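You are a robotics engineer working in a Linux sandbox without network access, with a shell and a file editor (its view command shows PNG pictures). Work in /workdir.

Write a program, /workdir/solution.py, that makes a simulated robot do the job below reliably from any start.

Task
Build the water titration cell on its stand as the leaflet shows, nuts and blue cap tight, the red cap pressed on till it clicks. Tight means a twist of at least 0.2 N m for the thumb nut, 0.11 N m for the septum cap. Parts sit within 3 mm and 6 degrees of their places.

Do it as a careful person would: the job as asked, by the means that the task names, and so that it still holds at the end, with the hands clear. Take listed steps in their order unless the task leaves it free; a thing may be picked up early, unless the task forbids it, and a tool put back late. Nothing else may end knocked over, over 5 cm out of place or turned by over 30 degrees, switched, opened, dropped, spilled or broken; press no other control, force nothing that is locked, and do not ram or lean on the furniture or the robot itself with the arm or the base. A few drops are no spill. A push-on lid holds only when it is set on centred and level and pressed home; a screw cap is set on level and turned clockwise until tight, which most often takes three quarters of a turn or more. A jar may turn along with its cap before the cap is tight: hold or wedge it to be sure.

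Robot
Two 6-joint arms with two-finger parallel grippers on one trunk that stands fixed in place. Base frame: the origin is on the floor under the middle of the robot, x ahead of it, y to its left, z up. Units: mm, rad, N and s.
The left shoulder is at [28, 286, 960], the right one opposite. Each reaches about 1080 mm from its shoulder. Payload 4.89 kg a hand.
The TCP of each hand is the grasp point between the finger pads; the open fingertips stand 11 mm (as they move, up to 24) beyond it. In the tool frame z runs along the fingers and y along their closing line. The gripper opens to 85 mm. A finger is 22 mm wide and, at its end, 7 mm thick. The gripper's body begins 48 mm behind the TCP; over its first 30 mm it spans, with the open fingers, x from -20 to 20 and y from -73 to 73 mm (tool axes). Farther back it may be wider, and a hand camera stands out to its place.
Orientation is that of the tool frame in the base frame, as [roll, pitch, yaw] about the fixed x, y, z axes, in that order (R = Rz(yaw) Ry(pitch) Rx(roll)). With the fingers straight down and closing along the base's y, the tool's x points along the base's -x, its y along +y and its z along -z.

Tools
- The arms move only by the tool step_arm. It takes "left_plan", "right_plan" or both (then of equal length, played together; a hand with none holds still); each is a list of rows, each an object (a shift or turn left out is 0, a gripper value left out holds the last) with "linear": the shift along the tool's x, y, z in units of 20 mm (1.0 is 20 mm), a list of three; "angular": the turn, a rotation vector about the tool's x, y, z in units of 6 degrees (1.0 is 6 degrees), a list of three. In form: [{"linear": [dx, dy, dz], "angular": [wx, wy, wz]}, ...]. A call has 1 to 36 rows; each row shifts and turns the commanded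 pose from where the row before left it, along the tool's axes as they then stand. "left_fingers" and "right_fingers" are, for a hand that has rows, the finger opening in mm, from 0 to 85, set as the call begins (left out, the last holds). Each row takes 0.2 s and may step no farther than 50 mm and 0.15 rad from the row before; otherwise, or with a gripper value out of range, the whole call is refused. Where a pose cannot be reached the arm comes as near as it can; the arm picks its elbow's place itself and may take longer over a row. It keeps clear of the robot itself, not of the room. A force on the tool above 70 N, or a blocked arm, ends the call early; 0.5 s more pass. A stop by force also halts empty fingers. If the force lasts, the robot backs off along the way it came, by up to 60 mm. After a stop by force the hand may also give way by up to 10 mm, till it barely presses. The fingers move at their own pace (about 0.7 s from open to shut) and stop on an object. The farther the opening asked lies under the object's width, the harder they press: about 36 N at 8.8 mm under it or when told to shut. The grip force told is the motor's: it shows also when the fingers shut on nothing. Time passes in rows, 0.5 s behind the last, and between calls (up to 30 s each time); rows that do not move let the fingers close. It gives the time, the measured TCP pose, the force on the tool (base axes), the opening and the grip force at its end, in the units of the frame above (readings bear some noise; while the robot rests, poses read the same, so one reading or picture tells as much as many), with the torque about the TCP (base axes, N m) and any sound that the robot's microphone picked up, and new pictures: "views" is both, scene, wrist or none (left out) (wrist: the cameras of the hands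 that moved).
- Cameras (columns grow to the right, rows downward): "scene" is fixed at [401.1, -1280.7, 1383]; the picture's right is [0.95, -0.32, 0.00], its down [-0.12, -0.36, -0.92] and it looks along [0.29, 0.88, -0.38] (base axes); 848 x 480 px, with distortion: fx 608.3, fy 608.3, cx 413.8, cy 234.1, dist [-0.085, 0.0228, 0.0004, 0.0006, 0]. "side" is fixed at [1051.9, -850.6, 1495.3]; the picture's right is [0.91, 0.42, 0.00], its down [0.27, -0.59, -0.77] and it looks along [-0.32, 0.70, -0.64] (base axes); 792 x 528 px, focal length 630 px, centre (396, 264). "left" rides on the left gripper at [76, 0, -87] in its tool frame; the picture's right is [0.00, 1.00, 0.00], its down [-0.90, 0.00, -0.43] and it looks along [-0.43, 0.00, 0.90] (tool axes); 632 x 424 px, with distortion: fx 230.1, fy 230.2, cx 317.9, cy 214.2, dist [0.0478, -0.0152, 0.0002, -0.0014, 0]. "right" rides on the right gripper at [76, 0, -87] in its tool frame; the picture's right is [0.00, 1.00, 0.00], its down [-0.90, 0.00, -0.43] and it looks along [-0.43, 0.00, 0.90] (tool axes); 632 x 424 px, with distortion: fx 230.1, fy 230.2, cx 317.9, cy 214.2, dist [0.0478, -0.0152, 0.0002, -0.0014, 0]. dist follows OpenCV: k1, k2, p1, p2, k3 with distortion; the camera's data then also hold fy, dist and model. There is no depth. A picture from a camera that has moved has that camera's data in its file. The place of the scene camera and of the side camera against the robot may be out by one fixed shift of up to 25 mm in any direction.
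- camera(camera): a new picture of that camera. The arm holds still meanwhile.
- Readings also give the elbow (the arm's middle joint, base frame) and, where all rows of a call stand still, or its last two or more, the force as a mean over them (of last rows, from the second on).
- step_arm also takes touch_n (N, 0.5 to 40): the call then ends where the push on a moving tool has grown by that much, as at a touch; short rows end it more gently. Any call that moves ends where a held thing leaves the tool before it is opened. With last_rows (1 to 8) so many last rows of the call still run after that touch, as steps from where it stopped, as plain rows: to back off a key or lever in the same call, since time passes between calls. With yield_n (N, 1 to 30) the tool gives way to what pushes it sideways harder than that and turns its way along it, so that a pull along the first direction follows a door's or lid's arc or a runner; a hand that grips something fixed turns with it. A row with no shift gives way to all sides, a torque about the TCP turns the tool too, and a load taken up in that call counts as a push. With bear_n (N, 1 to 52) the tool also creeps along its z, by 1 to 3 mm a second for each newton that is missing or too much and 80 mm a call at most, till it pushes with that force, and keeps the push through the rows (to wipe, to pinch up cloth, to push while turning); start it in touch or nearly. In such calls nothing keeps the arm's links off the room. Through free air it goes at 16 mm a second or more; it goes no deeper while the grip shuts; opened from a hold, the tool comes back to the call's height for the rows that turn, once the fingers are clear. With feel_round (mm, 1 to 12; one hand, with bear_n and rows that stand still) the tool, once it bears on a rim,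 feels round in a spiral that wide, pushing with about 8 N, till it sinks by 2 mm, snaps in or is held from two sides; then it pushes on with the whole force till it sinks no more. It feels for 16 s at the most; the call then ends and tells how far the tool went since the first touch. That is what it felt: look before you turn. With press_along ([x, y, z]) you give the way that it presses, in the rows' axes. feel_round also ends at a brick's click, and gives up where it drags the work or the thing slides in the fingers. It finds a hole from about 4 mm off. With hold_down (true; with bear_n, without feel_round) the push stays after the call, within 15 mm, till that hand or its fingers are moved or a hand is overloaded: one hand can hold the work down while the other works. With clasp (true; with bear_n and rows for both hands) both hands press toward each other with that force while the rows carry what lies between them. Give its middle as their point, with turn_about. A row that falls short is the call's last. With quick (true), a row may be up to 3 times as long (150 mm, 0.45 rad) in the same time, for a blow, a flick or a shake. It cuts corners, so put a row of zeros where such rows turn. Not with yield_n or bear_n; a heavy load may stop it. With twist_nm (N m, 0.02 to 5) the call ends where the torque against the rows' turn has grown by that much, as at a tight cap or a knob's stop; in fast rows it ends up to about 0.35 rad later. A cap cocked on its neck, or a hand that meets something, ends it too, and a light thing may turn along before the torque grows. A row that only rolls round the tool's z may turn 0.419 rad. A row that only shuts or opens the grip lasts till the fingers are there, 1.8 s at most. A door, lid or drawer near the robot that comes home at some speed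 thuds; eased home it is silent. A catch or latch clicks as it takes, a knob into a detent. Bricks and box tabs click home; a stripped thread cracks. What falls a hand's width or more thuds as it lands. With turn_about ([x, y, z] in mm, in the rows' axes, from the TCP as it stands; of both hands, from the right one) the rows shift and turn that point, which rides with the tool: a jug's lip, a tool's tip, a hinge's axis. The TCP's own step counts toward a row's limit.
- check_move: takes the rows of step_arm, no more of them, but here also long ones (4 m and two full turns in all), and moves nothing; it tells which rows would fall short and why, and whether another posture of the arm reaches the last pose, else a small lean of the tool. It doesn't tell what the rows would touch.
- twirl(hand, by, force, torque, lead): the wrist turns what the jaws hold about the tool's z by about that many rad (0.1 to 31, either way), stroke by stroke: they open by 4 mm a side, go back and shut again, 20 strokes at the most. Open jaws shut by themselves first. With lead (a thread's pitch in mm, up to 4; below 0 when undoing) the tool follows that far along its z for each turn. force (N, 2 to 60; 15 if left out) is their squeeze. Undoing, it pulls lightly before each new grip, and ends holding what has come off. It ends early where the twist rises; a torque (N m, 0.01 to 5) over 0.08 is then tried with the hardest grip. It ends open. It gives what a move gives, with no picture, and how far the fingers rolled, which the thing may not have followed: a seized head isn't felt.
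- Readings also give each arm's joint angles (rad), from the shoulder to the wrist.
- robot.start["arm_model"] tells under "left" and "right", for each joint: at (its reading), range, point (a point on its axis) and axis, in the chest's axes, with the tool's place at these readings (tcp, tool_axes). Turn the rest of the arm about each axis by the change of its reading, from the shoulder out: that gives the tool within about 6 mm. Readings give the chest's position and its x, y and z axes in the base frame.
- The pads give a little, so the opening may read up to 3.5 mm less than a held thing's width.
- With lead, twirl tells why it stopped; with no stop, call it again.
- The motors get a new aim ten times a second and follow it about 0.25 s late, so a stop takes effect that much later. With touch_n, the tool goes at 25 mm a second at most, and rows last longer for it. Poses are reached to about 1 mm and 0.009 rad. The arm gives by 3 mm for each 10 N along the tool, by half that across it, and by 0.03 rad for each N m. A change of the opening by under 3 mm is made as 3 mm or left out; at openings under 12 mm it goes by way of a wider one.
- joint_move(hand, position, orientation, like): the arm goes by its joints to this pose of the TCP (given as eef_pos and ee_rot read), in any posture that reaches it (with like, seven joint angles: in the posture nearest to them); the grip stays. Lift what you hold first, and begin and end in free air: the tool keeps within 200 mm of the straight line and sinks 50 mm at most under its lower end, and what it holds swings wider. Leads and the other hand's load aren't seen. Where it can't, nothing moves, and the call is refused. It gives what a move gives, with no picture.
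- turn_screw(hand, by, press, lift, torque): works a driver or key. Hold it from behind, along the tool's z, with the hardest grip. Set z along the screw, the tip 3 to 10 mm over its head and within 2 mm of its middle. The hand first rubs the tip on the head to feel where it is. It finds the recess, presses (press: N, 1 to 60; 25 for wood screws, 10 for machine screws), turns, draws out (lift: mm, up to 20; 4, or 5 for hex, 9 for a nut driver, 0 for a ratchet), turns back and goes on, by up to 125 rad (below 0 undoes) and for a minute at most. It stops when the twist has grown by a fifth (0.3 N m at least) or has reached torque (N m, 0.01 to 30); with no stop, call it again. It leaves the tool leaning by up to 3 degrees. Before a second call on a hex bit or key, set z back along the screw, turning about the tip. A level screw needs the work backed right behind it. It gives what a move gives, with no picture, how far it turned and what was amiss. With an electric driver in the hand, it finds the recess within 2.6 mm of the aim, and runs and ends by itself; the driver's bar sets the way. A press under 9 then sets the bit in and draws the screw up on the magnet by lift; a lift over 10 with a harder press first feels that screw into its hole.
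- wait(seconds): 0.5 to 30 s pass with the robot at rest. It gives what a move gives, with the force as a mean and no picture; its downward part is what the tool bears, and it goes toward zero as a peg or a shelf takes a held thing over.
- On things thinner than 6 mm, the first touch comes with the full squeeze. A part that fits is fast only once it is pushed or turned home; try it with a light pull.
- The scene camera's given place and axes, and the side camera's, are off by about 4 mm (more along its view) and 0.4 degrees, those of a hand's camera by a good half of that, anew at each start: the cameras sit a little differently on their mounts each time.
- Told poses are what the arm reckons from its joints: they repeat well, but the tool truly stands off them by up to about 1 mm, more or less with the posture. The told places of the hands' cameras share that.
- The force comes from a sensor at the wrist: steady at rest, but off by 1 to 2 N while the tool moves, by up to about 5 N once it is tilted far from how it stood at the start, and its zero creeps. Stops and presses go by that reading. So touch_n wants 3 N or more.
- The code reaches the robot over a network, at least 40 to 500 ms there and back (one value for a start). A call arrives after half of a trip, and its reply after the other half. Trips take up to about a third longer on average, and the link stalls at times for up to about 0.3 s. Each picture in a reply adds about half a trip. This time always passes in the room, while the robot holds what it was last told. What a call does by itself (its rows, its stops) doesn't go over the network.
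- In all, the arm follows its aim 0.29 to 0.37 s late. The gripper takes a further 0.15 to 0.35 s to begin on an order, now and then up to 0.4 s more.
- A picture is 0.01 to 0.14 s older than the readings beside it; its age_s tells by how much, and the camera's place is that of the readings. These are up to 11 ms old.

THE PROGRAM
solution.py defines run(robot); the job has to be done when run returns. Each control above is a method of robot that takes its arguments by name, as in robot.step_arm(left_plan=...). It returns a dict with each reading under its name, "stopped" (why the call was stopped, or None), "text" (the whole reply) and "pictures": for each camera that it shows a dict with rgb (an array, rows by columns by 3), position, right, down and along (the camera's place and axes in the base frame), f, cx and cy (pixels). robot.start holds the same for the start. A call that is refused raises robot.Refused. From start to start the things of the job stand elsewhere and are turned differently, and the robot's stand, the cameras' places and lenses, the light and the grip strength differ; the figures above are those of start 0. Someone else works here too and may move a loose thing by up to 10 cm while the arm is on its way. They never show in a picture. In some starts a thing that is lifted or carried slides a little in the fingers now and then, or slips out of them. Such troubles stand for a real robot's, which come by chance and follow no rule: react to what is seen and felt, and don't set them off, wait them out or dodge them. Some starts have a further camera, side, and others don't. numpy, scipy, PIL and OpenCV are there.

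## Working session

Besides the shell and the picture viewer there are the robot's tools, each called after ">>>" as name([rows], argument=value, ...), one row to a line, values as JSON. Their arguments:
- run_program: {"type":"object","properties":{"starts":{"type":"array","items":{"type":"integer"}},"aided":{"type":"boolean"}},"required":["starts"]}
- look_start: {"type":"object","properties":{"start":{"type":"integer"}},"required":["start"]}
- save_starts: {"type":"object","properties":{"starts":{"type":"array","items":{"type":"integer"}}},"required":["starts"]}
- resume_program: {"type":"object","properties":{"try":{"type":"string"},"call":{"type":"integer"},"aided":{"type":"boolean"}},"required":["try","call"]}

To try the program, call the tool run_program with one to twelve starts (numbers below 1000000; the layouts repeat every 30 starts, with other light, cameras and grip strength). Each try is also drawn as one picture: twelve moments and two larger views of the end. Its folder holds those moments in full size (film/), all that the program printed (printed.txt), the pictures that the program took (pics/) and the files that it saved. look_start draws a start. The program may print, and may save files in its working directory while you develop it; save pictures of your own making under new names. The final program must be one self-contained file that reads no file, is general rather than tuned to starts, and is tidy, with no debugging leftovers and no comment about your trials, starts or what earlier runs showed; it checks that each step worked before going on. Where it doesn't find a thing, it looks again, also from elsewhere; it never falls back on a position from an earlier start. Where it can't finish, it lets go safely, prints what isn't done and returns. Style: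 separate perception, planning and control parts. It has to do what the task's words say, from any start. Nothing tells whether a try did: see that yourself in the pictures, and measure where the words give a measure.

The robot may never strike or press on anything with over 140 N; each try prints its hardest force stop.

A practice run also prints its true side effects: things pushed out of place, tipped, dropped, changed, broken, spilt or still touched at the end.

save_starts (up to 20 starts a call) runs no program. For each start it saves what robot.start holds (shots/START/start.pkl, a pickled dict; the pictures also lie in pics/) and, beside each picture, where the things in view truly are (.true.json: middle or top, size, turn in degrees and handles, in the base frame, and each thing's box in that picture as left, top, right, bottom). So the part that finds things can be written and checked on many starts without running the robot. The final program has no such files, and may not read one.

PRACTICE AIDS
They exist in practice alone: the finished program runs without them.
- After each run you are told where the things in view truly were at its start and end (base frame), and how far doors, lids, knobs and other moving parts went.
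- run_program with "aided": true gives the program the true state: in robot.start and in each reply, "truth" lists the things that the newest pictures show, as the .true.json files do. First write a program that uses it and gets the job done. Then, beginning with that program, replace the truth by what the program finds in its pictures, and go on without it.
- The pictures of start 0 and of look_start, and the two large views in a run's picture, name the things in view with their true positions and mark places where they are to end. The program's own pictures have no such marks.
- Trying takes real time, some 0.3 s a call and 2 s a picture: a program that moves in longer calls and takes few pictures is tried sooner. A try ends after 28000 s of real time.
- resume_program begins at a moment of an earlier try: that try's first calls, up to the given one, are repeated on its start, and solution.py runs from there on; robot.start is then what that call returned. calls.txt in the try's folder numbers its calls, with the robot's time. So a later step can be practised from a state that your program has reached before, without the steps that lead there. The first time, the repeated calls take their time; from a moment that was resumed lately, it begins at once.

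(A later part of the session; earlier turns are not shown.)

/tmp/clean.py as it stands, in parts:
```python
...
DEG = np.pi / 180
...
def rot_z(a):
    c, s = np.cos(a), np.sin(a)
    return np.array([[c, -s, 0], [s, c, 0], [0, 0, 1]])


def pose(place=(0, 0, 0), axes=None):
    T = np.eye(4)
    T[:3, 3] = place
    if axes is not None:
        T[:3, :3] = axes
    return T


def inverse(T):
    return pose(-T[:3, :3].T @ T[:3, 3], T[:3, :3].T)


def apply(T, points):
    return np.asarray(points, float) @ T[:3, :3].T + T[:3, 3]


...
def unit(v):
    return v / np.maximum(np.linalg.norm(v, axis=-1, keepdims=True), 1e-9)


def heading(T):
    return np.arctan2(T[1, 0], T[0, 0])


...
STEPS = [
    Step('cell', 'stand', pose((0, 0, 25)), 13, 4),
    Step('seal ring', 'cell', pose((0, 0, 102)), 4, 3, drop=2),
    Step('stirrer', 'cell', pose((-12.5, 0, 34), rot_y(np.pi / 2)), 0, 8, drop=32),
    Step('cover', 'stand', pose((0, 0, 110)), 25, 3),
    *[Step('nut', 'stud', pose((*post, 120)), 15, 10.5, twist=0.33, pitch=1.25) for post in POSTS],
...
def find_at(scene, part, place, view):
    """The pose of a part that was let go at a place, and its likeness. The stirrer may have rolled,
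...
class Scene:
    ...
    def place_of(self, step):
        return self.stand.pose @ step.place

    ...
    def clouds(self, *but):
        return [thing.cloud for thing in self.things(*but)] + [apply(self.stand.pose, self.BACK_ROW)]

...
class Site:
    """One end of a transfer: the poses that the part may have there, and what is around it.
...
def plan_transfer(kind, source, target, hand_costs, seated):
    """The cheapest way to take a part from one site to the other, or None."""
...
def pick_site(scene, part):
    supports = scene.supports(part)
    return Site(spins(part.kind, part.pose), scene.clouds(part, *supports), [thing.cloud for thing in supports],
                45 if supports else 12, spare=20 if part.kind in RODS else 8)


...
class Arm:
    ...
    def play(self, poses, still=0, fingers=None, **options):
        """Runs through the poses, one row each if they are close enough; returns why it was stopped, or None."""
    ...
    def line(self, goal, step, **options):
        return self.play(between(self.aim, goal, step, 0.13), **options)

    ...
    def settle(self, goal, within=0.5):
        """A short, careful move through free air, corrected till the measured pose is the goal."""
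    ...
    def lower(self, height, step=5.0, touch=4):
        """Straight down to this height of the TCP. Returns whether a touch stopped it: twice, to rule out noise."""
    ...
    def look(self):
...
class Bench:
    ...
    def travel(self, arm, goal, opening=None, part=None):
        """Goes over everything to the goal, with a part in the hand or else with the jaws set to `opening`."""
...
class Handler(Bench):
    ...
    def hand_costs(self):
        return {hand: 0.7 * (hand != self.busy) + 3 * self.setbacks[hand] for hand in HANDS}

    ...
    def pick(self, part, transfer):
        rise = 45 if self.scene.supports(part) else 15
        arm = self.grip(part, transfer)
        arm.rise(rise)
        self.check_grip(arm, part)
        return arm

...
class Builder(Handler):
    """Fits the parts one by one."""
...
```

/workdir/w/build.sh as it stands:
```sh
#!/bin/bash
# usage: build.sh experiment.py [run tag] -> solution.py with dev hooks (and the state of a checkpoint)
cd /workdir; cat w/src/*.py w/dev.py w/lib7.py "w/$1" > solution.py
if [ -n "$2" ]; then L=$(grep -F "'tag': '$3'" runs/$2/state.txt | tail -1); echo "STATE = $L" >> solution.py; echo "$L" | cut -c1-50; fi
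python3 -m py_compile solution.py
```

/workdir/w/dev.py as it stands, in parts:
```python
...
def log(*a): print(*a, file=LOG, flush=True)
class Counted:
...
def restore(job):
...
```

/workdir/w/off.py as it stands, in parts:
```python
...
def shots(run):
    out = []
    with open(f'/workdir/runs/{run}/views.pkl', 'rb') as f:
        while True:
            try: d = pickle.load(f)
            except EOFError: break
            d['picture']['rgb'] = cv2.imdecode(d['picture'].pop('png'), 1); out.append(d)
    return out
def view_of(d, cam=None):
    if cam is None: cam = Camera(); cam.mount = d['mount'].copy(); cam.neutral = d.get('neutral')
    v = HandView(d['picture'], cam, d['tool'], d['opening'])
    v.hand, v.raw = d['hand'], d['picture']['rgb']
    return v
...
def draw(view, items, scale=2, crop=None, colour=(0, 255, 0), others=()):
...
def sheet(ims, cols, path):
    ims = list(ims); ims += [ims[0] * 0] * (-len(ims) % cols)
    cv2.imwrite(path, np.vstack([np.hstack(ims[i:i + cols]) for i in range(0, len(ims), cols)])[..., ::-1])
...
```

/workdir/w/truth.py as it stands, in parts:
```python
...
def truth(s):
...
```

```bash
cd /workdir/w; cat src/25_find.py
```

```text
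# Where a thing is searched by an outline rather than by its colour: the outline's level and the grid's cell.
OUTLINES = {'stand': (38, 2.5), 'holder': (30, 3), 'cover': (10, 3), 'cell': (77, 2), 'seal ring': (8, 2),
            'nut': (15, 1.5)}
USUAL_TILT = {'stopper': 180, 'bush': 180, 'drying tube': 90, 'stirrer': 90}  # at most, for a part that has not fallen
IN_HOLDER = {'septum': (46, -24, 24), 'drain': (69, 24, 4), 'indicator': (23, 24, 4)}
LYING_TILTS = {'stopper': (74, 90), 'bush': (76, 90), 'septum': (60, 90),
               'generator': (87,), 'drain': (87,), 'indicator': (87,)}
LYING = (5, 5, 0.1, 0.05, 0.05, 0.25)
PERCHED = (5, 5, 4, 0.25, 0.25, 0.25)
LEANING = (5, 5, 0, 0.04, 0.04, 0)


def is_round(kind):
    return kind not in ('stand', 'leaflet', 'holder', 'cover')


def is_lying(T):
    return abs(T[2, 2]) < 0.7


def is_in_holder(kind, T):
    return kind in IN_HOLDER and T[2, 2] > 0.98 and abs(T[2, 3] - BENCH - IN_HOLDER[kind][2]) < 2


def resting_doubt(thing):
    """The doubt about the pose of a thing at rest."""
    if thing.perched:
        return PERCHED
    if is_lying(thing.pose):
        return LYING
    return LEANING if thing.kind in RODS else ON_BENCH if is_round(thing.kind) else FLAT


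def on_bench(shape, axes):
    """The pose in which a shape with these axes touches the bench, with its middle above the origin."""
    return pose(-axes @ shape.middle * (1, 1, 0) + UP * (BENCH - (shape.cloud @ axes[2]).min()), axes)


def postures(kind):
    """The ways in which a part may rest: for each, its poses at the origin and the doubt about them."""
    shape = SHAPES[kind]
    if kind in IN_HOLDER:
        yield [pose(UP * (BENCH + IN_HOLDER[kind][2]))], LEANING if kind in RODS else ON_BENCH
    if kind not in CANNOT_STAND:
        yield [on_bench(shape, np.eye(3))], ON_BENCH
        yield [on_bench(shape, rot_x(np.pi))], ON_BENCH
    yaws = np.arange(0, 360, 20 if shape.height < 50 else 8) * DEG
    for tilt in LYING_TILTS.get(kind, (90,)):
        yield [on_bench(shape, rot_z(yaw) @ rot_y(tilt * DEG)) for yaw in yaws], LYING


def reversed_pose(shape, T):
    """The pose of a part that rests in the same place, the other way round."""
    if is_lying(T):
        return turned(T, rot_z(np.pi), apply(T, shape.paint.mean(0)))
    return turned(T, rot_x(np.pi), apply(T, shape.middle))


def settled(shape, poses, views, doubt, others):
    """The best fit near these poses."""
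    shifts = level_shifts(10.5 if is_lying(poses[0]) and shape.height > 50 else 4.5, 1.5)
    _, T = best_of(shape, poses, views, shifts, others)
    return refine(shape, T, views, doubt, reaches=(3, 2, 1.5), others=others)


def chart_for(area, cell, others, perched):
    """A chart of an area, and where on it a thing may be: on the free bench, or else perched on a wide thing."""
    chart = Chart(*area, cell)
    wide = [perched and 20 < shape.radius < 200 for shape, _ in others]
    possible = chart.vacant(itertools.compress(others, np.logical_not(wide)))
    if perched:
        chart.drape(itertools.compress(others, wide))
        possible &= chart.points[..., 2] > BENCH + 1
    return chart, possible


def guesses_by_outline(kind, views, area, others, perched):
    """Likely places of a thing in an area of the bench: for each, some poses to try and the doubt about them."""
    level, cell = OUTLINES[kind]
    chart, possible = chart_for(area, cell, others, perched)
    yaws = [0.0] if is_round(kind) or kind == 'stand' else np.arange(0, 360, 4) * DEG
    score, yaw = chart.outlines(views, *SHAPES[kind].outline(level), yaws)
    for k in chart.peaks(score * possible, 10 if kind == 'nut' else 4, 0.1):
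        turns = {'stand': np.arange(-175, 0, 4) * DEG, 'holder': (yaw[k], yaw[k] + np.pi)}.get(kind, [yaw[k]])
        yield [pose(chart.points[k], rot_z(a)) for a in turns], ON_BENCH if is_round(kind) else FLAT
        if kind == 'nut':
            yield [pose(chart.points[k] + UP * level, rot_x(np.pi))], ON_BENCH


def guesses_by_colour(kind, views, area, others, perched):
    shape = SHAPES[kind]
    chart, possible = chart_for(area, 2.5, others, perched)
    for poses, doubt in postures(kind):
        spots = [apply(T, shape.paint.mean(0)) for T in poses]
        level = spots[0][2] - BENCH
        in_holder = level > 30 and kind in IN_HOLDER and not perched
        colour = 'edgy' if shape.colour == 'metal' else shape.colour
        score = chart.blobs(views, colour, level, shape.radius) * (1 if in_holder else possible)
        for k in chart.peaks(score, 5 if shape.colour in HUES else 14, 0.05):
            yield [shifted(T, chart.points[k] - (spot[0], spot[1], BENCH)) for T, spot in zip(poses, spots)], doubt


def guesses_in_holder(kind, views, area, others, perched):
    for shape, T in others:
        if shape is SHAPES['holder'] and not perched:
            yield [T @ pose(IN_HOLDER[kind])], LEANING if kind in RODS else ON_BENCH


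def overlaps(shape, T, others):
    """Whether a small part at T would stick in another small one that is loose."""
    middle = apply(T, shape.middle)[None]
    return any(cdist(middle, apply(P, other.cloud)).min() < 0.7 * min(shape.radius, shape.height / 2)
               for other, P in others if shape.small and other.small and P[2, 3] < BENCH + 50)


def nearest_views(views, point, count=3):
    """The closest of the views that show a point."""
    showing = [view for view in views if view.shows(view.project(point + circle(6) * 12)).sum() > 3]
    return sorted(showing, key=lambda view: np.linalg.norm(view.eye - point))[:count]


def search(kind, views, area, others=(), fallen=False):
    """The poses of what looks like this thing in an area of the bench, the likeliest first, with their likeness.

    A part that may have fallen is also looked for on top of the others.
    """
    shape, guesses, found = SHAPES[kind], [], []
    for perched in (False, True) if fallen else (False,):
        for guess in ([guesses_by_outline] * (kind in OUTLINES) + [guesses_by_colour] * shape.small
                      + [guesses_in_holder] * (kind in IN_HOLDER)):
            guesses += [(poses, PERCHED if perched else doubt)
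                        for poses, doubt in guess(kind, views, area, others, perched)]
    for poses, doubt in guesses:
        near = nearest_views(views, apply(poses[0], shape.middle), 4)
        if near:
            T = settled(shape, poses, near, doubt, others)
            match = likeness(shape, T, near, others)
            if is_lying(T) and match > 0.15:
                rival = settled(shape, [reversed_pose(shape, T)], near, doubt, others)
                if clearer(shape, T, rival, near, others) > 0:
                    T, match = rival, likeness(shape, rival, near, others)
            if fallen and match > 0.2 and shape.colour in ('metal', 'white'):
                match -= 0.4 * max(shows_through(shape, T, near, others), 0)
            unusual = not fallen and angle_between(T[:3, 2], UP) / DEG > USUAL_TILT.get(kind, 0) + 30
            if not overlaps(shape, T, others):
                found.append((match - 0.12 * unusual - 0.04 * (doubt is PERCHED), T))
    return sorted(found, key=lambda item: -item[0])


def find_closely(thing, expected, view, others):
    """The pose of a thing in one close picture, and whether it rests in another way than expected."""
    shape, doubt = thing.shape, resting_doubt(thing)
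    seen = refine(shape, expected, [view], doubt, others=others)
    reversible = shape.small and thing.kind not in CANNOT_STAND and not is_in_holder(thing.kind, seen)
    rivals = [[reversed_pose(shape, seen)]] * reversible
    if is_lying(seen):
        centre = apply(seen, shape.paint.mean(0))
        rivals.append([turned(seen, rot_z(a * DEG), centre) for a in range(30, 331, 15) if abs(a - 180) > 20])
    for poses in rivals:
        rival = settled(shape, poses, [view], doubt, others)
        off = [np.linalg.norm(apply(T, shape.middle) - apply(expected, shape.middle)) for T in (seen, rival)]
        needed = 0.045 if is_lying(seen) else 0.025 + 0.012 * np.clip(off[1] - off[0], 0, 7)
        log('   rival', round(clearer(shape, seen, rival, [view], others), 2), np.round(off, 1))
        if clearer(shape, seen, rival, [view], others) > needed:
            return rival, True
    return seen, False


def find_leaflet(views, stand):
    """The leaflet leans behind the stand."""
    shape, axes = SHAPES['leaflet'], stand[:3, :3]
    poses = [stand @ pose((0, 220, 0), rot_z(yaw * DEG) @ rot_x(64 * DEG)) for yaw in range(-14, 15, 2)]
    views = nearest_views(views, apply(stand, (0, 200, 0)), 4)
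    T = best_of(shape, poses, views, np.outer(np.arange(-60, 61, 2), axes[:, 1]))[1]
    T = best_of(shape, [T], views, np.outer(np.arange(-160, 161, 2), T[:3, 0]))[1]
    return refine(shape, T, views, FLAT)


def calibrate_by_pads(view):
    """Corrects a hand camera's mount by where the finger pads appear. Returns the pads as an item to fit."""
    pads, (view, frame) = pad_shape(view.opening), view.with_fingers()
    shifts = np.array(list(itertools.product(np.arange(-9, 9.1, 0.75), repeat=3)))[::2]
    shift = best_of(pads, [frame], [view], shifts)[1][:3, 3] - frame[:3, 3]
    view.camera.mount = view.camera.mount @ pose(-shift @ view.frame[:3, :3])
    item = (pads, frame, [view], np.zeros(6))
    fit([item], (3, 2, 1.5), camera=view.camera)
    return item


def find_in_hand(shape, T, view):
    """The pose of a held, upright part that is expected at T. It may have slid or swung.

    One picture hardly tells how far off a part is, so a slide has to show across the line of sight, and clearly.
    """
    view, frame = view.with_fingers()
    fingers = [(pad_shape(view.opening, 13), frame)]
    axes = np.column_stack([unit(np.cross(view.tool[:3, 1], UP)), view.tool[:3, 1], UP])
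    pivot = apply(view.tool, (0, 0, finger_tip(view.opening) - 6))
    wide, lean = shape.radius > 30, 0.03 * (shape.extent > 30)
    swings = [turned(T, turn(axes[:, 1], a * DEG), pivot) for a in range(-15, 16, 3)]
    swings += [turned(T, rot_z(a * DEG), pivot) for a in range(-16, 17, 2) if wide]
    slides = np.array([axes @ (x, 0, z) for x in range(-8, 9) for z in range(-10, 3)])
    sight = unit(apply(T, shape.middle) - view.eye)
    slides = slides[np.abs(slides @ sight) < 1.5 + 1.4 * np.linalg.norm(np.cross(slides, sight), axis=1)]
    doubt = (1, 0.5, 1 * wide, lean, lean, lean)
    tries = [refine(shape, start, [view], doubt, others=fingers, axes=axes, reaches=(4, 2.5, 1.5, 1.5))
             for start in (T, best_of(shape, swings, [view], slides, fingers)[1])]
    scores = [likeness(shape, P, [view], fingers) for P in tries]
    log('   in hand', [((apply(P, shape.middle) - apply(T, shape.middle)) @ axes).round(1) for P in tries], [(untwist(P @ inverse(T))[3:] @ axes / DEG).round(1) for P in tries], np.round(scores, 2))
    log_truth(shape, T, axes)
    return tries[int(scores[1] > scores[0] + (0.06 if wide else 0.26))]


def find_tip_and_bore(shape, T, place, step, view):
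    """The pose of a held rod, which may have swung between the pads, and its place.

    They are told by its round tip and by the bore, which are lighter and darker than the face round the bore.
    A tip that does not show against that face is taken to have swung away from the camera.
    """
    radius, mouth, across = shape.pieces[0].outer, apply(place, UP * step.entry), view.tool[:3, 1]
    T = shifted(T, across * (across @ (view.tool - T)[:3, 3]))
    tip, pivot = apply(T, UP * radius), apply(view.tool, (0, 0, finger_tip(view.opening) - 6))
    across = across * np.sign(np.cross(UP, across) @ (view.eye - tip))
    toward, light = np.cross(UP, across), view.rgb.min(2)
    face = np.median(view.read(light, view.project(mouth + 7 * circle(16))))

    def on_face(points):
        sight = points - view.eye
        landing = view.eye + sight * (mouth[2] - view.eye[2]) / sight[..., 2:]
        return np.linalg.norm(landing - mouth, axis=-1) < SHAPES[step.host].radius - 1.8

    def strongest_rim(image, centre, reach, outward, radius, behind=()):
        grid = itertools.product(*(np.arange(-r, r, 0.15) for r in reach))
        shifts = np.array([x * toward + y * across for x, y in grid])
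        rim = [(np.cos(a) * outward + np.sin(a) * across, 0) for a in np.linspace(-1.4, 1.4, 11)]
        normals, back = map(np.array, zip(*rim, *itertools.product((across, -across), behind)))
        inner, outer = (centre + shifts[:, None] + r * normals - np.outer(back, outward)
                        for r in (radius - 0.9, radius + 0.9))
        drop = view.read(image, view.project(inner)) - view.read(image, view.project(outer))
        contrast = (drop * on_face(inner)).mean(1)
        log('   rim', (shifts[contrast.argmax()] @ np.column_stack([toward, across])).round(1), round(contrast.max()), round(face))
        return shifts[contrast.argmax()], contrast.max() > 14

    bore, seen = strongest_rim(-np.minimum(light, face), mouth, (2.5, 2.5), toward, radius + 0.5)
    place, mouth = shifted(place, bore * seen), mouth + bore * seen
    outward = np.cross(across, unit(tip - view.eye))
    off, seen = strongest_rim(np.clip(light, face, face + 90), tip, (12, 4.5), outward, radius, (2, 4))
    off = off if seen else -5 * toward
    T = turned(T, turn(across, off @ toward / np.linalg.norm(tip - pivot)), pivot)
    return shifted(T, off @ across * across), place


def find_place(scene, step, view):
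    """A step's place, measured first by the stand or the cover and then by what the part goes on."""
    base = scene['cover'] if scene['cover'].fitted else scene.stand
    marks = [(base.shape, base.pose, FLAT, scene.others(base))]
    if step.host == 'stud':
        stud = scene.stand.pose @ pose((*step.place[:2, 3], 110))
        marks.append((SHAPES['stud'], stud, ON_BENCH, scene.others(scene.stand)))
    elif step.host not in (base.kind, 'cell'):
        host = scene[step.host]
        marks.append((host.shape, host.pose, ON_BENCH, scene.others(host)))
    correction = np.eye(4)
    for (shape, T, doubt, others), reaches in zip(marks, ((5, 3, 2, 1.5), (3, 2, 1.5))):
        found = refine(shape, correction @ T, [view], doubt, others=others, reaches=reaches)
        match = edge_match(shape, found, [view], others=others)
        if shape is SHAPES['cover']:
            rival = settled(shape, [T], [view], doubt, others)
            found = rival if edge_match(shape, rival, [view], others=others) > match + 0.05 else found
        if match > 0.25:
            correction = found @ inverse(T)
        log('   mark', ((correction @ scene.stand.pose @ step.place)[:2, 3] - (scene.stand.pose @ step.place)[:2, 3]), round(heading(found @ inverse(T)) / DEG, 2), round(match, 2))
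    return correction @ scene.place_of(step)


def find_at(scene, part, place, view):
    """The pose of a part that was let go at a place, and its likeness. The stirrer may have rolled,
    and the seal ring may ride on the cell's lip.
    """
    shape, others = part.shape, scene.others(part)
    starts, reach, doubt = [[place]], 4.5, resting_doubt(part)
    if part.kind == 'stirrer':
        starts = [[turned(place, rot_z(a * DEG), apply(place, shape.middle)) for a in range(0, 180, 15)]]
        reach, doubt = 18, FLAT
    elif part.kind == 'seal ring':
        starts, doubt = [[shifted(place, UP * z)] for z in (0, 2, 4)], FREE
    shifts = level_shifts(reach, 1.5)
    shifts = shifts[np.linalg.norm(shifts, axis=1) <= reach]
    tries = [best_of(shape, poses, [view], shifts, others)[1] for poses in starts]
    tries = [refine(shape, T, [view], doubt, others=others, reaches=(3, 2, 1.5, 1.5)) for T in tries]
    return max(((T, likeness(shape, T, [view], others)) for T in tries), key=lambda found: found[1])


class Thing:
    def __init__(self, kind, T=None):
        self.kind, self.shape, self.pose = kind, SHAPES[kind], T
        self.sure, self.fitted, self.perched = False, False, False
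        self.in_hand, self.taken = None, None  # while it is held: its pose in the tool frame, and the transfer

    @property
    def middle(self):
        return apply(self.pose, self.shape.middle)

    @property
    def cloud(self):
        return apply(self.pose, self.shape.cloud)


class Scene:
    """Where everything is thought to be. The parts are listed in the order in which they are told apart."""

    WORK_AREA = ((-570, -243), (570, 270))
    BACK_ROW = Slab.box(-650, 650, 295, 420, 0, 260).surface(20)

    def __init__(self):
        self.stand, self.leaflet, self.holder = Thing('stand'), Thing('leaflet'), Thing('holder')
        self.parts = [Thing(kind) for kind in (
            'cover', 'cell', 'seal ring', 'generator', 'blue cap', 'red cap', 'indicator', 'drain', 'septum',
            'stopper', 'drying tube', 'nut', 'nut', 'bush', 'stirrer')]

    def __getitem__(self, kind):
        return next(part for part in self.parts if part.kind == kind)

    def part_for(self, step):
        return next(part for part in self.parts if part.kind == step.kind and not part.fitted)

    def fitted_count(self):
        return sum(part.fitted for part in self.parts)

    def place_of(self, step):
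        return self.stand.pose @ step.place

    def supports(self, part):
        """The things that hold a part above the bench."""
        if part.cloud[:, 2].min() < BENCH + 2:
            return []
        return [thing for thing in self.things(part) if cdist(thing.cloud, part.cloud).min() < 5]

    def before(self, step):
        """The scene as it will be when this step is due."""
        scene = copy.copy(self)
        scene.parts = [copy.copy(part) for part in self.parts]
        for earlier in itertools.takewhile(lambda other: other is not step, STEPS[self.fitted_count():]):
            part = scene.part_for(earlier)
            part.pose, part.fitted = self.place_of(earlier), True
        return scene

    def things(self, *but):
        return [thing for thing in (self.stand, self.leaflet, self.holder, *self.parts)
                if thing.pose is not None and thing not in but]

    def others(self, *but):
        return [(thing.shape, thing.pose) for thing in self.things(*but)]

    def clouds(self, *but):
        return [thing.cloud for thing in self.things(*but)] + [apply(self.stand.pose, self.BACK_ROW)]

    def candidates(self, thing, views, area=None, fallen=False):
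        """What looks like a thing in the views: likeness and pose, the best first."""
        found = search(thing.kind, views, area or (self.stand.pose, *self.WORK_AREA), self.others(thing), fallen)
        log('   locate', thing.kind, [(round(float(m), 2), apply(T, thing.shape.middle).round(), T[2, 2].round(1)) for m, T in found[:2]])
        return found

    def locate(self, thing, views, area=None, least=0.3):
        """Searches the views for a thing, and notes its pose if it is there."""
        found = self.candidates(thing, views, area)
        if found and found[0][0] > least:
            self.note(thing, found[0][1])
            return True
        return False

    def note(self, thing, T):
        thing.pose, thing.sure = T, True
        thing.perched = bool(self.supports(thing)) and not is_in_holder(thing.kind, T)

    def review(self, views):
        """Searches anew for the loose things that these views do not show where they were."""
        for thing in self.things(self.stand, self.leaflet):
            near = nearest_views(views, thing.middle)
            if len(near) > 1 and not thing.fitted and likeness(thing.shape, thing.pose, near, self.others(thing)) < 0.1:
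                thing.sure = self.locate(thing, views, around(thing.middle, 140), 0.4)


def around(point, reach):
    """A square area of the bench."""
    return pose(point), (-reach, -reach), (reach, reach)
```

```bash
cd /workdir/w; A=""; for s in 620 621 622 623 624 625 626 627 628 629 630 631; do n=$(grep -B3 "SIGHT stirrer" ../runs/038_start$s/log.txt | grep shot | tail -1 | awk '{print $2}'); A="$A 038_start$s:$n"; done; echo $A; cat > t55.py <<'E'
from off import *
ims=[]
for w in sys.argv[1:]:
    run,n=w.split(':'); d={d['n']:d for d in shots(run)}[int(n)]; v=view_of(d)
    st=next(T for k,T,f,ih in d['things'] if k=='stand')
    ims.append(draw(v,[],3,(apply(st,(0,0,34)),60)))
sheet(ims,4,'a.png')
E
python3 t55.py $A; grep -n -B22 -A3 "SIGHT stirrer" ../runs/038_start620/log.txt | cut -c1-170; cat truth.py; python3 -c "
from truth import truth
print([t for t in truth(0) if 'stirrer' in t['name']])"
```

```text
038_start620:26 038_start621:18 038_start622:18 038_start623:18 038_start624:18 038_start625:18 038_start626:18 038_start627:24 038_start628:25 038_start629:18 038_start630:19 038_start631:18
153-   #105 248s r [ 769.5 -409.2  769.6] off [-0.8  0.5 -0.9] F [0.4 0.8 0.3] T [-0.1   0.07  0.02] w 18.7 0.1 {'touch_n': 4}  
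154-   #106 249s r [ 770.3 -409.9  770.9] off [-0.8  0.2 -0. ] F [0.4 0.9 0.2] T [-0.11  0.06  0.02] w 18.7 0.0 {'touch_n': 6}  
155-   #107 250s r [ 771.1 -409.4  769.6] off [-0.1  0.3 -0.4] F [0.  0.4 0.3] T [-0.06  0.02  0.02] w 18.7 0.0 {'touch_n': 6}  
156-   #108 252s r [ 770.9 -409.2  764.4] off [-0.3  0.5  4. ] F [0.1 0.5 1.5] T [-0.08  0.02  0.03] w 18.7 0.2 {'touch_n': 3} stopped in row 6 (right hand): touch 
157-   #109 253s r [ 770.9 -409.2  764.4] off [0.  0.  4.4] F [0.6 0.6 1. ] T [-0.09  0.08  0.03] w 18.7 0.2 {'touch_n': 3} stopped in row 3 (right hand): touch 
158-   #110 254s r [ 770.9 -409.1  764.4] off [ 0.   0.1 -0.6] F [0.6 0.5 0.9] T [-0.07  0.1   0.03] w 18.7 0.0   
159-   #111 256s r [ 770.9 -409.1  764.5] off [ 0.   0.1 -0.5] F [0.4 0.7 0.6] T [-0.11  0.04  0.02] w 9.4 42.2 {'fingers': 0.0}  
160-   #112 257s r [ 771.  -409.4  780. ] off [ 0.1 -0.2  0. ] F [ 0.2  0.6 -0.4] T [-0.06  0.07 -0.01] w 9.4 41.8   
161-   #113 266s r [781.4  43.4 916.8] off [-0.4  0.1  0.2] F [0.4 0.2 0.4] T [-0.02  0.08  0.02] w 9.4 41.8   
162-   #114 268s r [769.7  70.1 885.7] off [-0.5 -0.2 -0.3] F [0.1 0.5 0.2] T [-0.06  0.02  0.  ] w 9.4 42.4   
163-   shot 25
164-   mark [ 0.86 -0.66] -0.15 0.43
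165-   #116 271s r [769.4  70.6 830.6] off [-0.3  0.5  0.4] F [-0.1  0.5  0.4] T [-0.07  0.    0.02] w 9.4 41.8 {'touch_n': 4}  
166-   #117 272s r [771.9  69.7 829.3] off [ 0.6  0.5 -0.3] F [0.2 0.6 0.3] T [-0.08  0.04  0.01] w 9.4 42.0 {'touch_n': 6}  
167-   #118 274s r [771.4  69.  830.9] off [ 1.1 -0.1  0.6] F [ 0.2  0.4 -0.1] T [-0.05  0.05  0.01] w 9.4 41.9 {'touch_n': 6}  
168-   #119 275s r [771.   69.  825.5] off [ 0.7 -0.1  0.1] F [0.1 0.3 0.4] T [-0.06  0.02  0.02] w 9.4 41.9 {'touch_n': 4}  
169-   LEFT stirrer -0.5 of 0
170-   AIM stirrer right yaw -90 vision [  0.81 -25.66] final [  0.85 -26.24]
171-   #120 277s r [771.   69.  825.5] off [ 0.7 -0.1  0.1] F [-0.   0.6  0.4] T [-0.06 -0.02  0.02] w 14.8 0.0 {'fingers': 15.0}  
172-   #121 279s r [771.   69.6 896.3] off [0.7 0.5 0.9] F [ 0.2  0.5 -0.2] T [-0.03  0.01  0.  ] w 14.8 0.0   
173-   #122 281s r [771.   69.6 896.3] off [0. 0. 0.] F [ 0.2  0.5 -0.4] T [-0.07  0.03  0.  ] w 49.9 0.1 {'fingers': 50.0}  
174-   shot 26
175:   SIGHT stirrer [0.13 1.07 0.  ] 0.05 1
176-   locate stirrer [(0.4, array([950., 196., 744.]), -0.0), (0.25, array([593.,  70., 745.]), 0.0)]
177-== checkpoint done2 call 123 cpu 54
178-PLAN cover left 3.2 tilt [0, 0] hold [-20.5   20.5   35.07] 40
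import json,glob,numpy as np
def truth(s):
    out={}
    for c in ('scene','side','left','right'):
        try: t=json.load(open(f'/workdir/shots/{s}/pics/000_{c}.true.json'))
        except Exception: continue
        for th in t['things']:
            k=(th['name'],tuple(th['centre']))
            out[k]=th
    return list(out.values())
[{'name': 'cell stirrer', 'centre': [814.0, -247.0, 745.0], 'size': [25.0, 9.0, 9.0], 'yaw': -116.0, 'tilt': 0, 'foot_top_z': [740.0, 749.0], 'box': [369, 268, 381, 275]}]
```

View /workdir/w/a.png

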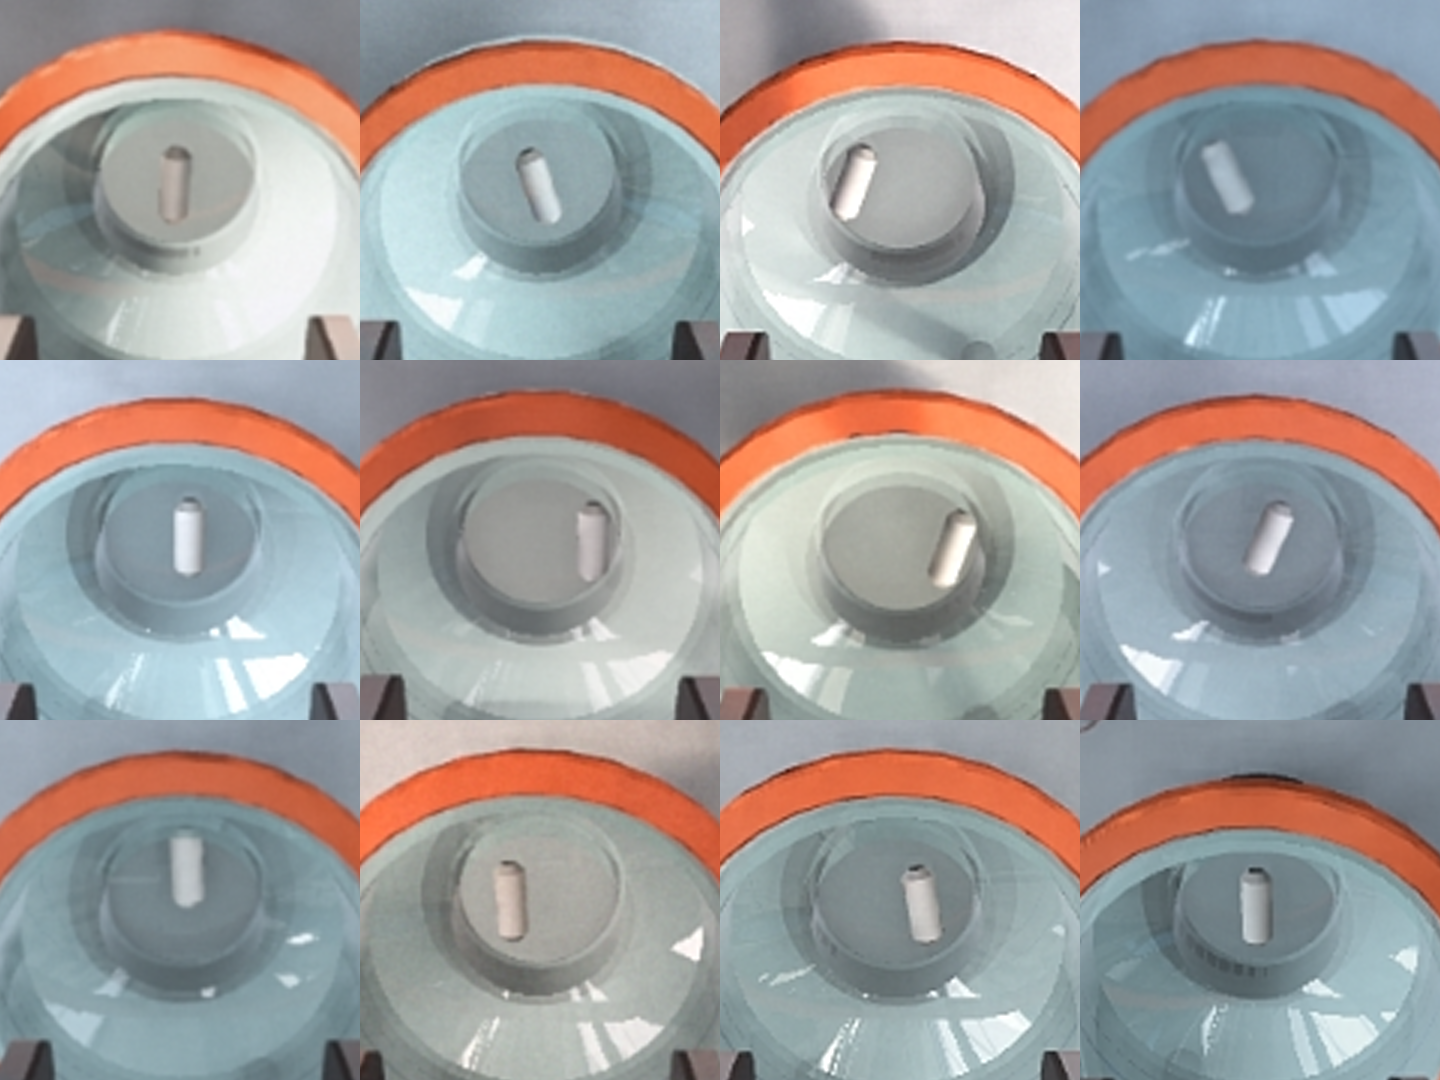

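```bash
cd /workdir/w; grep -h "checkpoint done2" ../runs/038_start62[2-8]/log.txt; grep -h "PLAN drain" ../runs/038*/log.txt; cat > exp17.py <<'E'

def truth_of(name):
    return next((t for t in getattr(Counted, 'truth', []) if t['name'] == name), None)

def run(robot):
    job = Builder(Counted(robot)); restore(job); sc = job.scene
    bar, rod = sc['stirrer'], sc['drain']
    floor = sc.stand.pose @ pose((0, 0, 29.5))
    site = Site([floor @ pose((0, 0, 1.5), rot_z(a)) for a in (0, np.pi)], sc.clouds(rod), [], 90, spare=28)
    tr = plan_transfer('drain', pick_site(sc, rod), site, job.hand_costs(), True)
    log('PLAN', tr.hand, tr.cost, tr.hold, tr.target)
    arm = job.pick(rod, tr)
    arm.look()
    axes = (tr.target @ inverse(rod.in_hand))[:3, :3]
    tip = rod.in_hand[:3, 3]
    def at(x, y, z): return pose(apply(floor, (x, y, z)) - axes @ tip, axes)
    side = np.sign(axes[:, 0] @ floor[:3, 0])
    job.travel(arm, at(0, 0, 95), part=rod)
    arm.look()
    arm.lower(at(0, 0, 16)[2, 3])
    def see(tag):
        arm.settle(at(-12 * side, 0, 16), 0.7)
        v = arm.look(); rod.pose = arm.pose @ rod.in_hand
        cell = sc['cell']
        place = sc.place_of(STEPS[2])
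        T, m = find_at(sc, bar, place, v); bar.pose = T
        L = inverse(floor) @ T; c = apply(L, bar.shape.middle); th = (np.arctan2(L[1, 2], L[0, 2]) + np.pi / 2) % np.pi - np.pi / 2
        t = truth_of('cell stirrer'); d = truth_of('drain tube')
        tt = t and (apply(inverse(floor), t['centre'])[:2].round(1), round((t['yaw'] - heading(floor) / DEG + 90) % 180 - 90), t['tilt'])
        log('BAR', tag, c[:2].round(1), round(th / DEG, 1), round(m, 2), 'true', tt, 'rod', d and ((np.array(d['centre']) - rod.middle) @ floor[:3, :3]).round(1), d and d['tilt'])
        return c, rot_z(th)
    def push(c, R, a, b, z=1.5):
        A, B = c + R @ (*a, 0), c + R @ (*b, 0)
        arm.settle(at(*A[:2], 14), 0.6)
        if arm.lower(at(0, 0, z)[2, 3], 2.5, 3): log('   touched at', arm.pose[2, 3] - at(0, 0, 0)[2, 3])
        arm.line(at(*B[:2], z), 1.5, still=1, touch_n=5)
        back = B + unit(A - B) * 2
        arm.play([at(*back[:2], z), at(*back[:2], z + 6), at(*back[:2], 16)])
    c, R = see('start')
    for tag, a, b, z in (('side mid -> +', (0, -11), (0, -2), 1.5), ('side at +9 -> -', (9, 11), (9, 2), 1.5), ('side at -9 -> +, high', (-9, -10), (-9, 0), 5.5),
                         ('end mid -> -', (18, 0), (10, 0), 1.5), ('end off +2 -> +', (-18, 2), (-8, 2), 1.5), ('end slant', (18, -2), (9, 4), 1.5)):
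        push(c, R, a, b, z); c, R = see(tag)
E
./build.sh exp17.py 038_start627 done2
```

```text
== checkpoint done2 call 82 cpu 52
== checkpoint done2 call 84 cpu 48
== checkpoint done2 call 84 cpu 50
== checkpoint done2 call 76 cpu 54
== checkpoint done2 call 78 cpu 45
== checkpoint done2 call 118 cpu 49
== checkpoint done2 call 105 cpu 51
PLAN drain right 2.8 tilt [2, 0] hold [ 0.   0.  96.6] 22
PLAN drain right 2.1 tilt [1, 0] hold [ 0.   0.  96.6] 22
PLAN drain right 2.1 tilt [1, 0] hold [ 0.   0.  96.6] 22
PLAN drain right 3.1 tilt [9, 8] hold [-4.42  0.   97.36] 22
PLAN drain right 3.0 tilt [10, 8] hold [-4.42  0.   97.36] 22
PLAN drain right 2.1 tilt [1, 0] hold [ 0.   0.  96.6] 22
PLAN drain right 2.0 tilt [2, 0] hold [ 0.   0.  96.6] 22
PLAN drain right 2.1 tilt [2, 0] hold [ 0.   0.  96.6] 22
PLAN drain right 2.0 tilt [2, 0] hold [ 0.   0.  96.6] 22
PLAN drain right 2.1 tilt [2, 0] hold [ 0.   0.  96.6] 22
PLAN drain right 3.0 tilt [8, 8] hold [-4.42  0.   97.36] 22
PLAN drain right 3.0 tilt [10, 8] hold [-4.42  0.   97.36] 22
{'tag': 'done2', 'call': 118, 'things': [{'kind': 
```

>>> resume_program(try="038_start627", call=118, aided=true)

```text
start 627: the program crashed; ended at 359 s after 49 calls; force stops 0; side effects: kf drain is still touched; picture: runs/041_start627/film.png
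truly, at the start (base frame, mm): titration cell middle [932.0, 95.0, 780.0], turned -40.0 degrees; cell stirrer middle [664.0, 70.0, 745.0], turned 175.0 degrees; seal ring middle [888.0, 393.0, 744.0], turned 19.0 degrees; cell cover middle [698.0, 290.0, 752.0], turned 116.0 degrees; septum middle [817.0, -355.0, 771.0], turned -87.0 degrees; electrode bush middle [838.0, -170.0, 750.0], turned -8.0 degrees; bored stopper middle [760.0, -388.0, 751.0], turned -9.0 degrees; indicator electrode middle [864.0, -329.0, 794.0], turned -87.0 degrees; drain tube middle [865.0, -376.0, 788.0], turned -87.0 degrees; generator electrode middle [974.0, -317.0, 783.0], turned 30.0 degrees; drying tube middle [723.0, -34.0, 751.0], turned 38.0 degrees; thumb nut middle [676.0, -59.0, 747.0], turned 168.0 degrees; thumb nut middle [721.0, -222.0, 747.0], turned 154.0 degrees; septum cap middle [664.0, -258.0, 750.0], turned 50.0 degrees; drying tube cap middle [684.0, -105.0, 746.0], turned -8.0 degrees; electrode holder middle [839.0, -308.0, 755.0], turned -87.0 degrees
truly, at the end (base frame, mm): titration cell middle [821.0, -30.0, 806.0], turned -45.0 degrees; cell stirrer middle [834.0, -29.0, 775.0], turned 47.0 degrees; seal ring middle [820.0, -30.0, 846.0], turned -16.0 degrees; cell cover middle [698.0, 290.0, 752.0], turned 116.0 degrees; septum middle [817.0, -355.0, 771.0], turned -87.0 degrees; electrode bush middle [730.0, -510.0, 752.0], turned 30.0 degrees; bored stopper middle [760.0, -388.0, 751.0], turned -9.0 degrees; indicator electrode middle [864.0, -329.0, 794.0], turned -87.0 degrees; drain tube middle [844.0, -18.0, 827.0], turned 13.0 degrees; generator electrode middle [974.0, -317.0, 783.0], turned 30.0 degrees; drying tube middle [730.0,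 450.0, 775.0], turned 71.0 degrees; thumb nut middle [676.0, -59.0, 747.0], turned 168.0 degrees; thumb nut middle [721.0, -222.0, 747.0], turned 154.0 degrees; septum cap middle [664.0, -258.0, 750.0], turned 50.0 degrees; drying tube cap middle [684.0, -105.0, 746.0], turned -8.0 degrees; leaflet middle [1146.0, -16.0, 873.0], turned -91.0 degrees
Traceback (most recent call last):
  File "solution.py", line 2395, in run
    push(c, R, a, b, z); c, R = see(tag)
    ~~~~^^^^^^^^^^^^^^^
  File "solution.py", line 2387, in push
    arm.settle(at(*A[:2], 14), 0.6)
    ~~~~~~~~~~^^^^^^^^^^^^^^^^^^^^^
  File "solution.py", line 1716, in settle
    raise Trouble(f'the {self.hand} hand met something')
<run_path>.Trouble: the right hand met something
```

```bash
cd /workdir/w; cut -c1-190 ../runs/041_start627/log.txt | sed 's/ T \[[^]]*\]//'; python3 show.py 041_start627:1,2,3,4,5,6 -k drain,stirrer -r 70 -s 3 -z 95 -p -c 4
```

```text
PLAN right 2.7902082112597704 [[-1.   0.   0.   0. ]
 [ 0.   1.   0.   0. ]
 [ 0.   0.  -1.  96.6]
 [ 0.   0.   0.   1. ]] [[ -0.    -1.     0.   819.91]
 [  1.    -0.     0.   -30.29]
 [  0.     0.     1.   771.  ]
 [  0.     0.     0.     1.  ]]
   #119 283s l [ 398.2  538.6 1101.9] off [-1.8 -1.4  1.9] F [ 0.3  0.4 -0.1] w 50.5 0.1   
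   #120 288s r [ 863.5 -375.2  885.3] off [ 0.3  0.5 -0.3] F [0.6 0.2 0.7] w 22.4 0.0 {'fingers': 22.0}  
   shot 1
   seen drain [-0.43  0.95  0.01] 0.56
   #122 290s r [ 863.5 -375.3  885.4] off [-0.   0.5  0.1] F [0.5 0.  0.8] w 22.4 0.0 {'touch_n': 6}  
   #123 291s r [ 863.5 -376.7  885.6] off [-0.1 -0.2  0.1] F [-0.1  1.   0.9] w 22.4 0.1 {'touch_n': 6}  
   #124 293s r [ 863.8 -376.5  844.2] off [ 0.2  0.  -0.3] F [-0.2  0.9  1.1] w 22.4 0.1 {'touch_n': 4}  
   #125 294s r [ 863.8 -376.4  844.4] off [ 0.5 -0.4 -0.5] F [ 0.7  0.6 -0.4] w 22.4 0.1 {'touch_n': 6}  
   #126 296s r [ 863.7 -376.3  841. ] off [ 0.4 -0.3 -0. ] F [ 0.6  0.  -0.1] w 22.4 0.0 {'touch_n': 3}  
   #127 298s r [ 863.7 -376.3  841.1] off [ 0.4 -0.3  0.1] F [ 0.4 -0.1  0.3] w 11.9 42.0 {'fingers': 0.0}  
   #128 300s r [ 863.8 -376.2  886. ] off [ 0.5 -0.2 -0. ] F [ 0.2  0.2 -0.4] w 11.9 41.7   
   shot 2
   #130 308s r [819.5 -30.  961.9] off [-0.3  0.1  0.3] F [ 0.5 -0.5  0.5] w 11.9 41.3   
   shot 3
   #132 312s r [819.9 -29.3 883.5] off [0.4 0.7 0.5] F [ 0.6 -0.4  0.7] w 11.9 42.0 {'touch_n': 4}  
   #133 314s r [819.8 -18.8 882.5] off [ 0.4 -0.   0.4] F [-0.2 -0.8  0.1] w 11.9 42.0 {'touch_n': 6}  
   #134 315s r [819.7 -17.  882.4] off [0.3 1.  0.2] F [ 0.3 -0.6 -0.3] w 11.9 41.5 {'touch_n': 6}  
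   shot 4
BAR start [-1.6  3.3] -29.4 0.47 true (array([-1.3,  2.1]), -23, 0) rod [-0.6  0.3 -0.1] 0
   #136 316s r [813.7 -22.8 881.3] off [ 0.3 -0.1  0.7] F [0.3 0.5 0.1] w 11.9 41.6 {'touch_n': 6}  
   #137 318s r [813.7 -22.7 880.2] off [0.5 0.3 0.2] F [ 0.5  0.3 -0.1] w 11.9 41.9 {'touch_n': 6}  
   #138 319s r [813.8 -22.5 867.8] off [ 0.6  0.5 -0.1] F [ 0.7 -0.3  0.3] w 11.9 41.4 {'touch_n': 3}  
   #139 322s r [822.2 -26.8 867.6] off [ 0.9  0.7 -0.5] F [-0.1  0.4  0.7] w 11.9 41.9 {'touch_n': 5}  
   #140 323s r [820.4 -25.8 882.9] off [0.8 0.7 0.3] F [-0.4 -0.4  0. ] w 11.9 41.9   
   #141 324s r [819.8 -17.7 882.7] off [0.8 1.1 0.3] F [-0.1 -0.2  0.7] w 11.9 41.2 {'touch_n': 6}  
   shot 5
BAR side mid -> + [3.5 8.7] -29.8 0.43 true (array([1.7, 8.1]), -25, 0) rod [-0.1  0.5  0.7] 0
   #143 327s r [834.1 -46.1 880.7] off [0.9 0.7 0.2] F [-0.2  1.   0. ] w 11.9 41.8 {'touch_n': 6}  
   #144 328s r [833.2 -46.6 880.3] off [ 0.5  0.9 -0.2] F [0.1 1.  0.3] w 11.9 41.9 {'touch_n': 6}  
   #145 330s r [833.2 -46.7 868.4] off [0.5 0.8 0.1] F [0.8 0.4 0.6] w 11.9 41.4 {'touch_n': 3}  
   #146 332s r [826.1 -41.8 868.4] off [0.3 0.6 0.3] F [ 0.8 -0.5  0. ] w 11.9 42.0 {'touch_n': 5}  
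   #147 333s r [828.  -42.6 883.4] off [0.5 0.8 0.8] F [ 0.4 -0.1 -0.7] w 11.9 41.6   
   #148 335s r [819.6 -18.3 882.7] off [0.3 0.6 0.9] F [ 0.5 -0.5  0.1] w 11.9 41.9 {'touch_n': 6}  
   shot 6
BAR side at +9 -> - [-1.8  7.6] -28.8 0.54 true (array([-1.3,  7.1]), -29, 0) rod [-0.4  0.5 -0.3] 0
   #150 337s r [822.9 -14.1 880.6] off [-0.2  1.1  0.6] F [0.  0.  0.3] w 11.9 41.8 {'touch_n': 6}  
   #151 338s r [822.9 -15.6 881.5] off [-0.2  1.1  1.5] F [-0.1  0.   0.7] w 11.9 41.8 {'touch_n': 6}  
   #152 340s r [823.  -15.9 871.6] off [-0.1  0.8  0.9] F [ 0.4 -0.3  0.7] w 11.9 42.4 {'touch_n': 3}  
   #153 342s r [831.4 -19.  872.9] off [-0.3  1.4  0.8] F [0.1 0.4 0.9] w 11.9 42.0 {'touch_n': 5}  
   #154 343s r [829.7 -18.5 883.4] off [-0.3  0.9  0.8] F [1.3 0.4 0.5] w 11.9 41.7   
   #155 344s r [819.8 -18.1 883.2] off [-0.3  0.9  1.3] F [ 0.4 -0.3  0.3] w 11.9 41.8 {'touch_n': 6}  
   shot 7
BAR side at -9 -> +, high [ 2.3 10.7] -43.7 0.53 true (array([ 1.7, 11.1]), -42, 0) rod [0.1 0.4 0.1] 0
   #157 347s r [817.9 -44.1 880.4] off [-0.6  1.4  0.9] F [0.2 0.6 0.2] w 11.9 42.0 {'touch_n': 6}  
   #158 348s r [818.5 -45.9 880.5] off [-0.2  0.9  0.8] F [0.  0.1 0. ] w 11.9 41.8 {'touch_n': 6}  
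   #159 350s r [818.4 -45.9 868.3] off [-0.3  0.9  0.9] F [-0.1 -0.7  1.3] w 11.9 41.5 {'touch_n': 3}  
   #160 352s r [823.  -39.  868.8] off [-0.6  0.6  0.7] F [-0.3 -0.3  1.1] w 11.9 41.2 {'touch_n': 5}  
   #161 353s r [821.7 -40.5 883.1] off [-0.5  0.6  0.5] F [ 0.1 -0.8 -0.4] w 11.9 41.9   
   #162 355s r [819.4 -17.3 882.7] off [-0.9  1.3  0.5] F [ 0.4 -0.9  0.4] w 11.9 41.9 {'touch_n': 6}  
   #163 356s r [820.1 -18.1 882.8] off [-0.6  1.3  0.6] F [ 0.6 -0.2  0.2] w 11.9 41.7 {'touch_n': 6}  
   shot 8
BAR end mid -> - [-3.7 15.7] -43.8 0.37 true (array([-2.3, 13.1]), -38, 0) rod [-0.3 -0.   0.4] 0
   #165 359s r [845.8 -14.7 879.9] off [-4.4  0.1 -0.1] F [-2.  -0.6  0.7] w 11.9 41.9 {'touch_n': 6} stopped in row 7 (right hand): touch 
```

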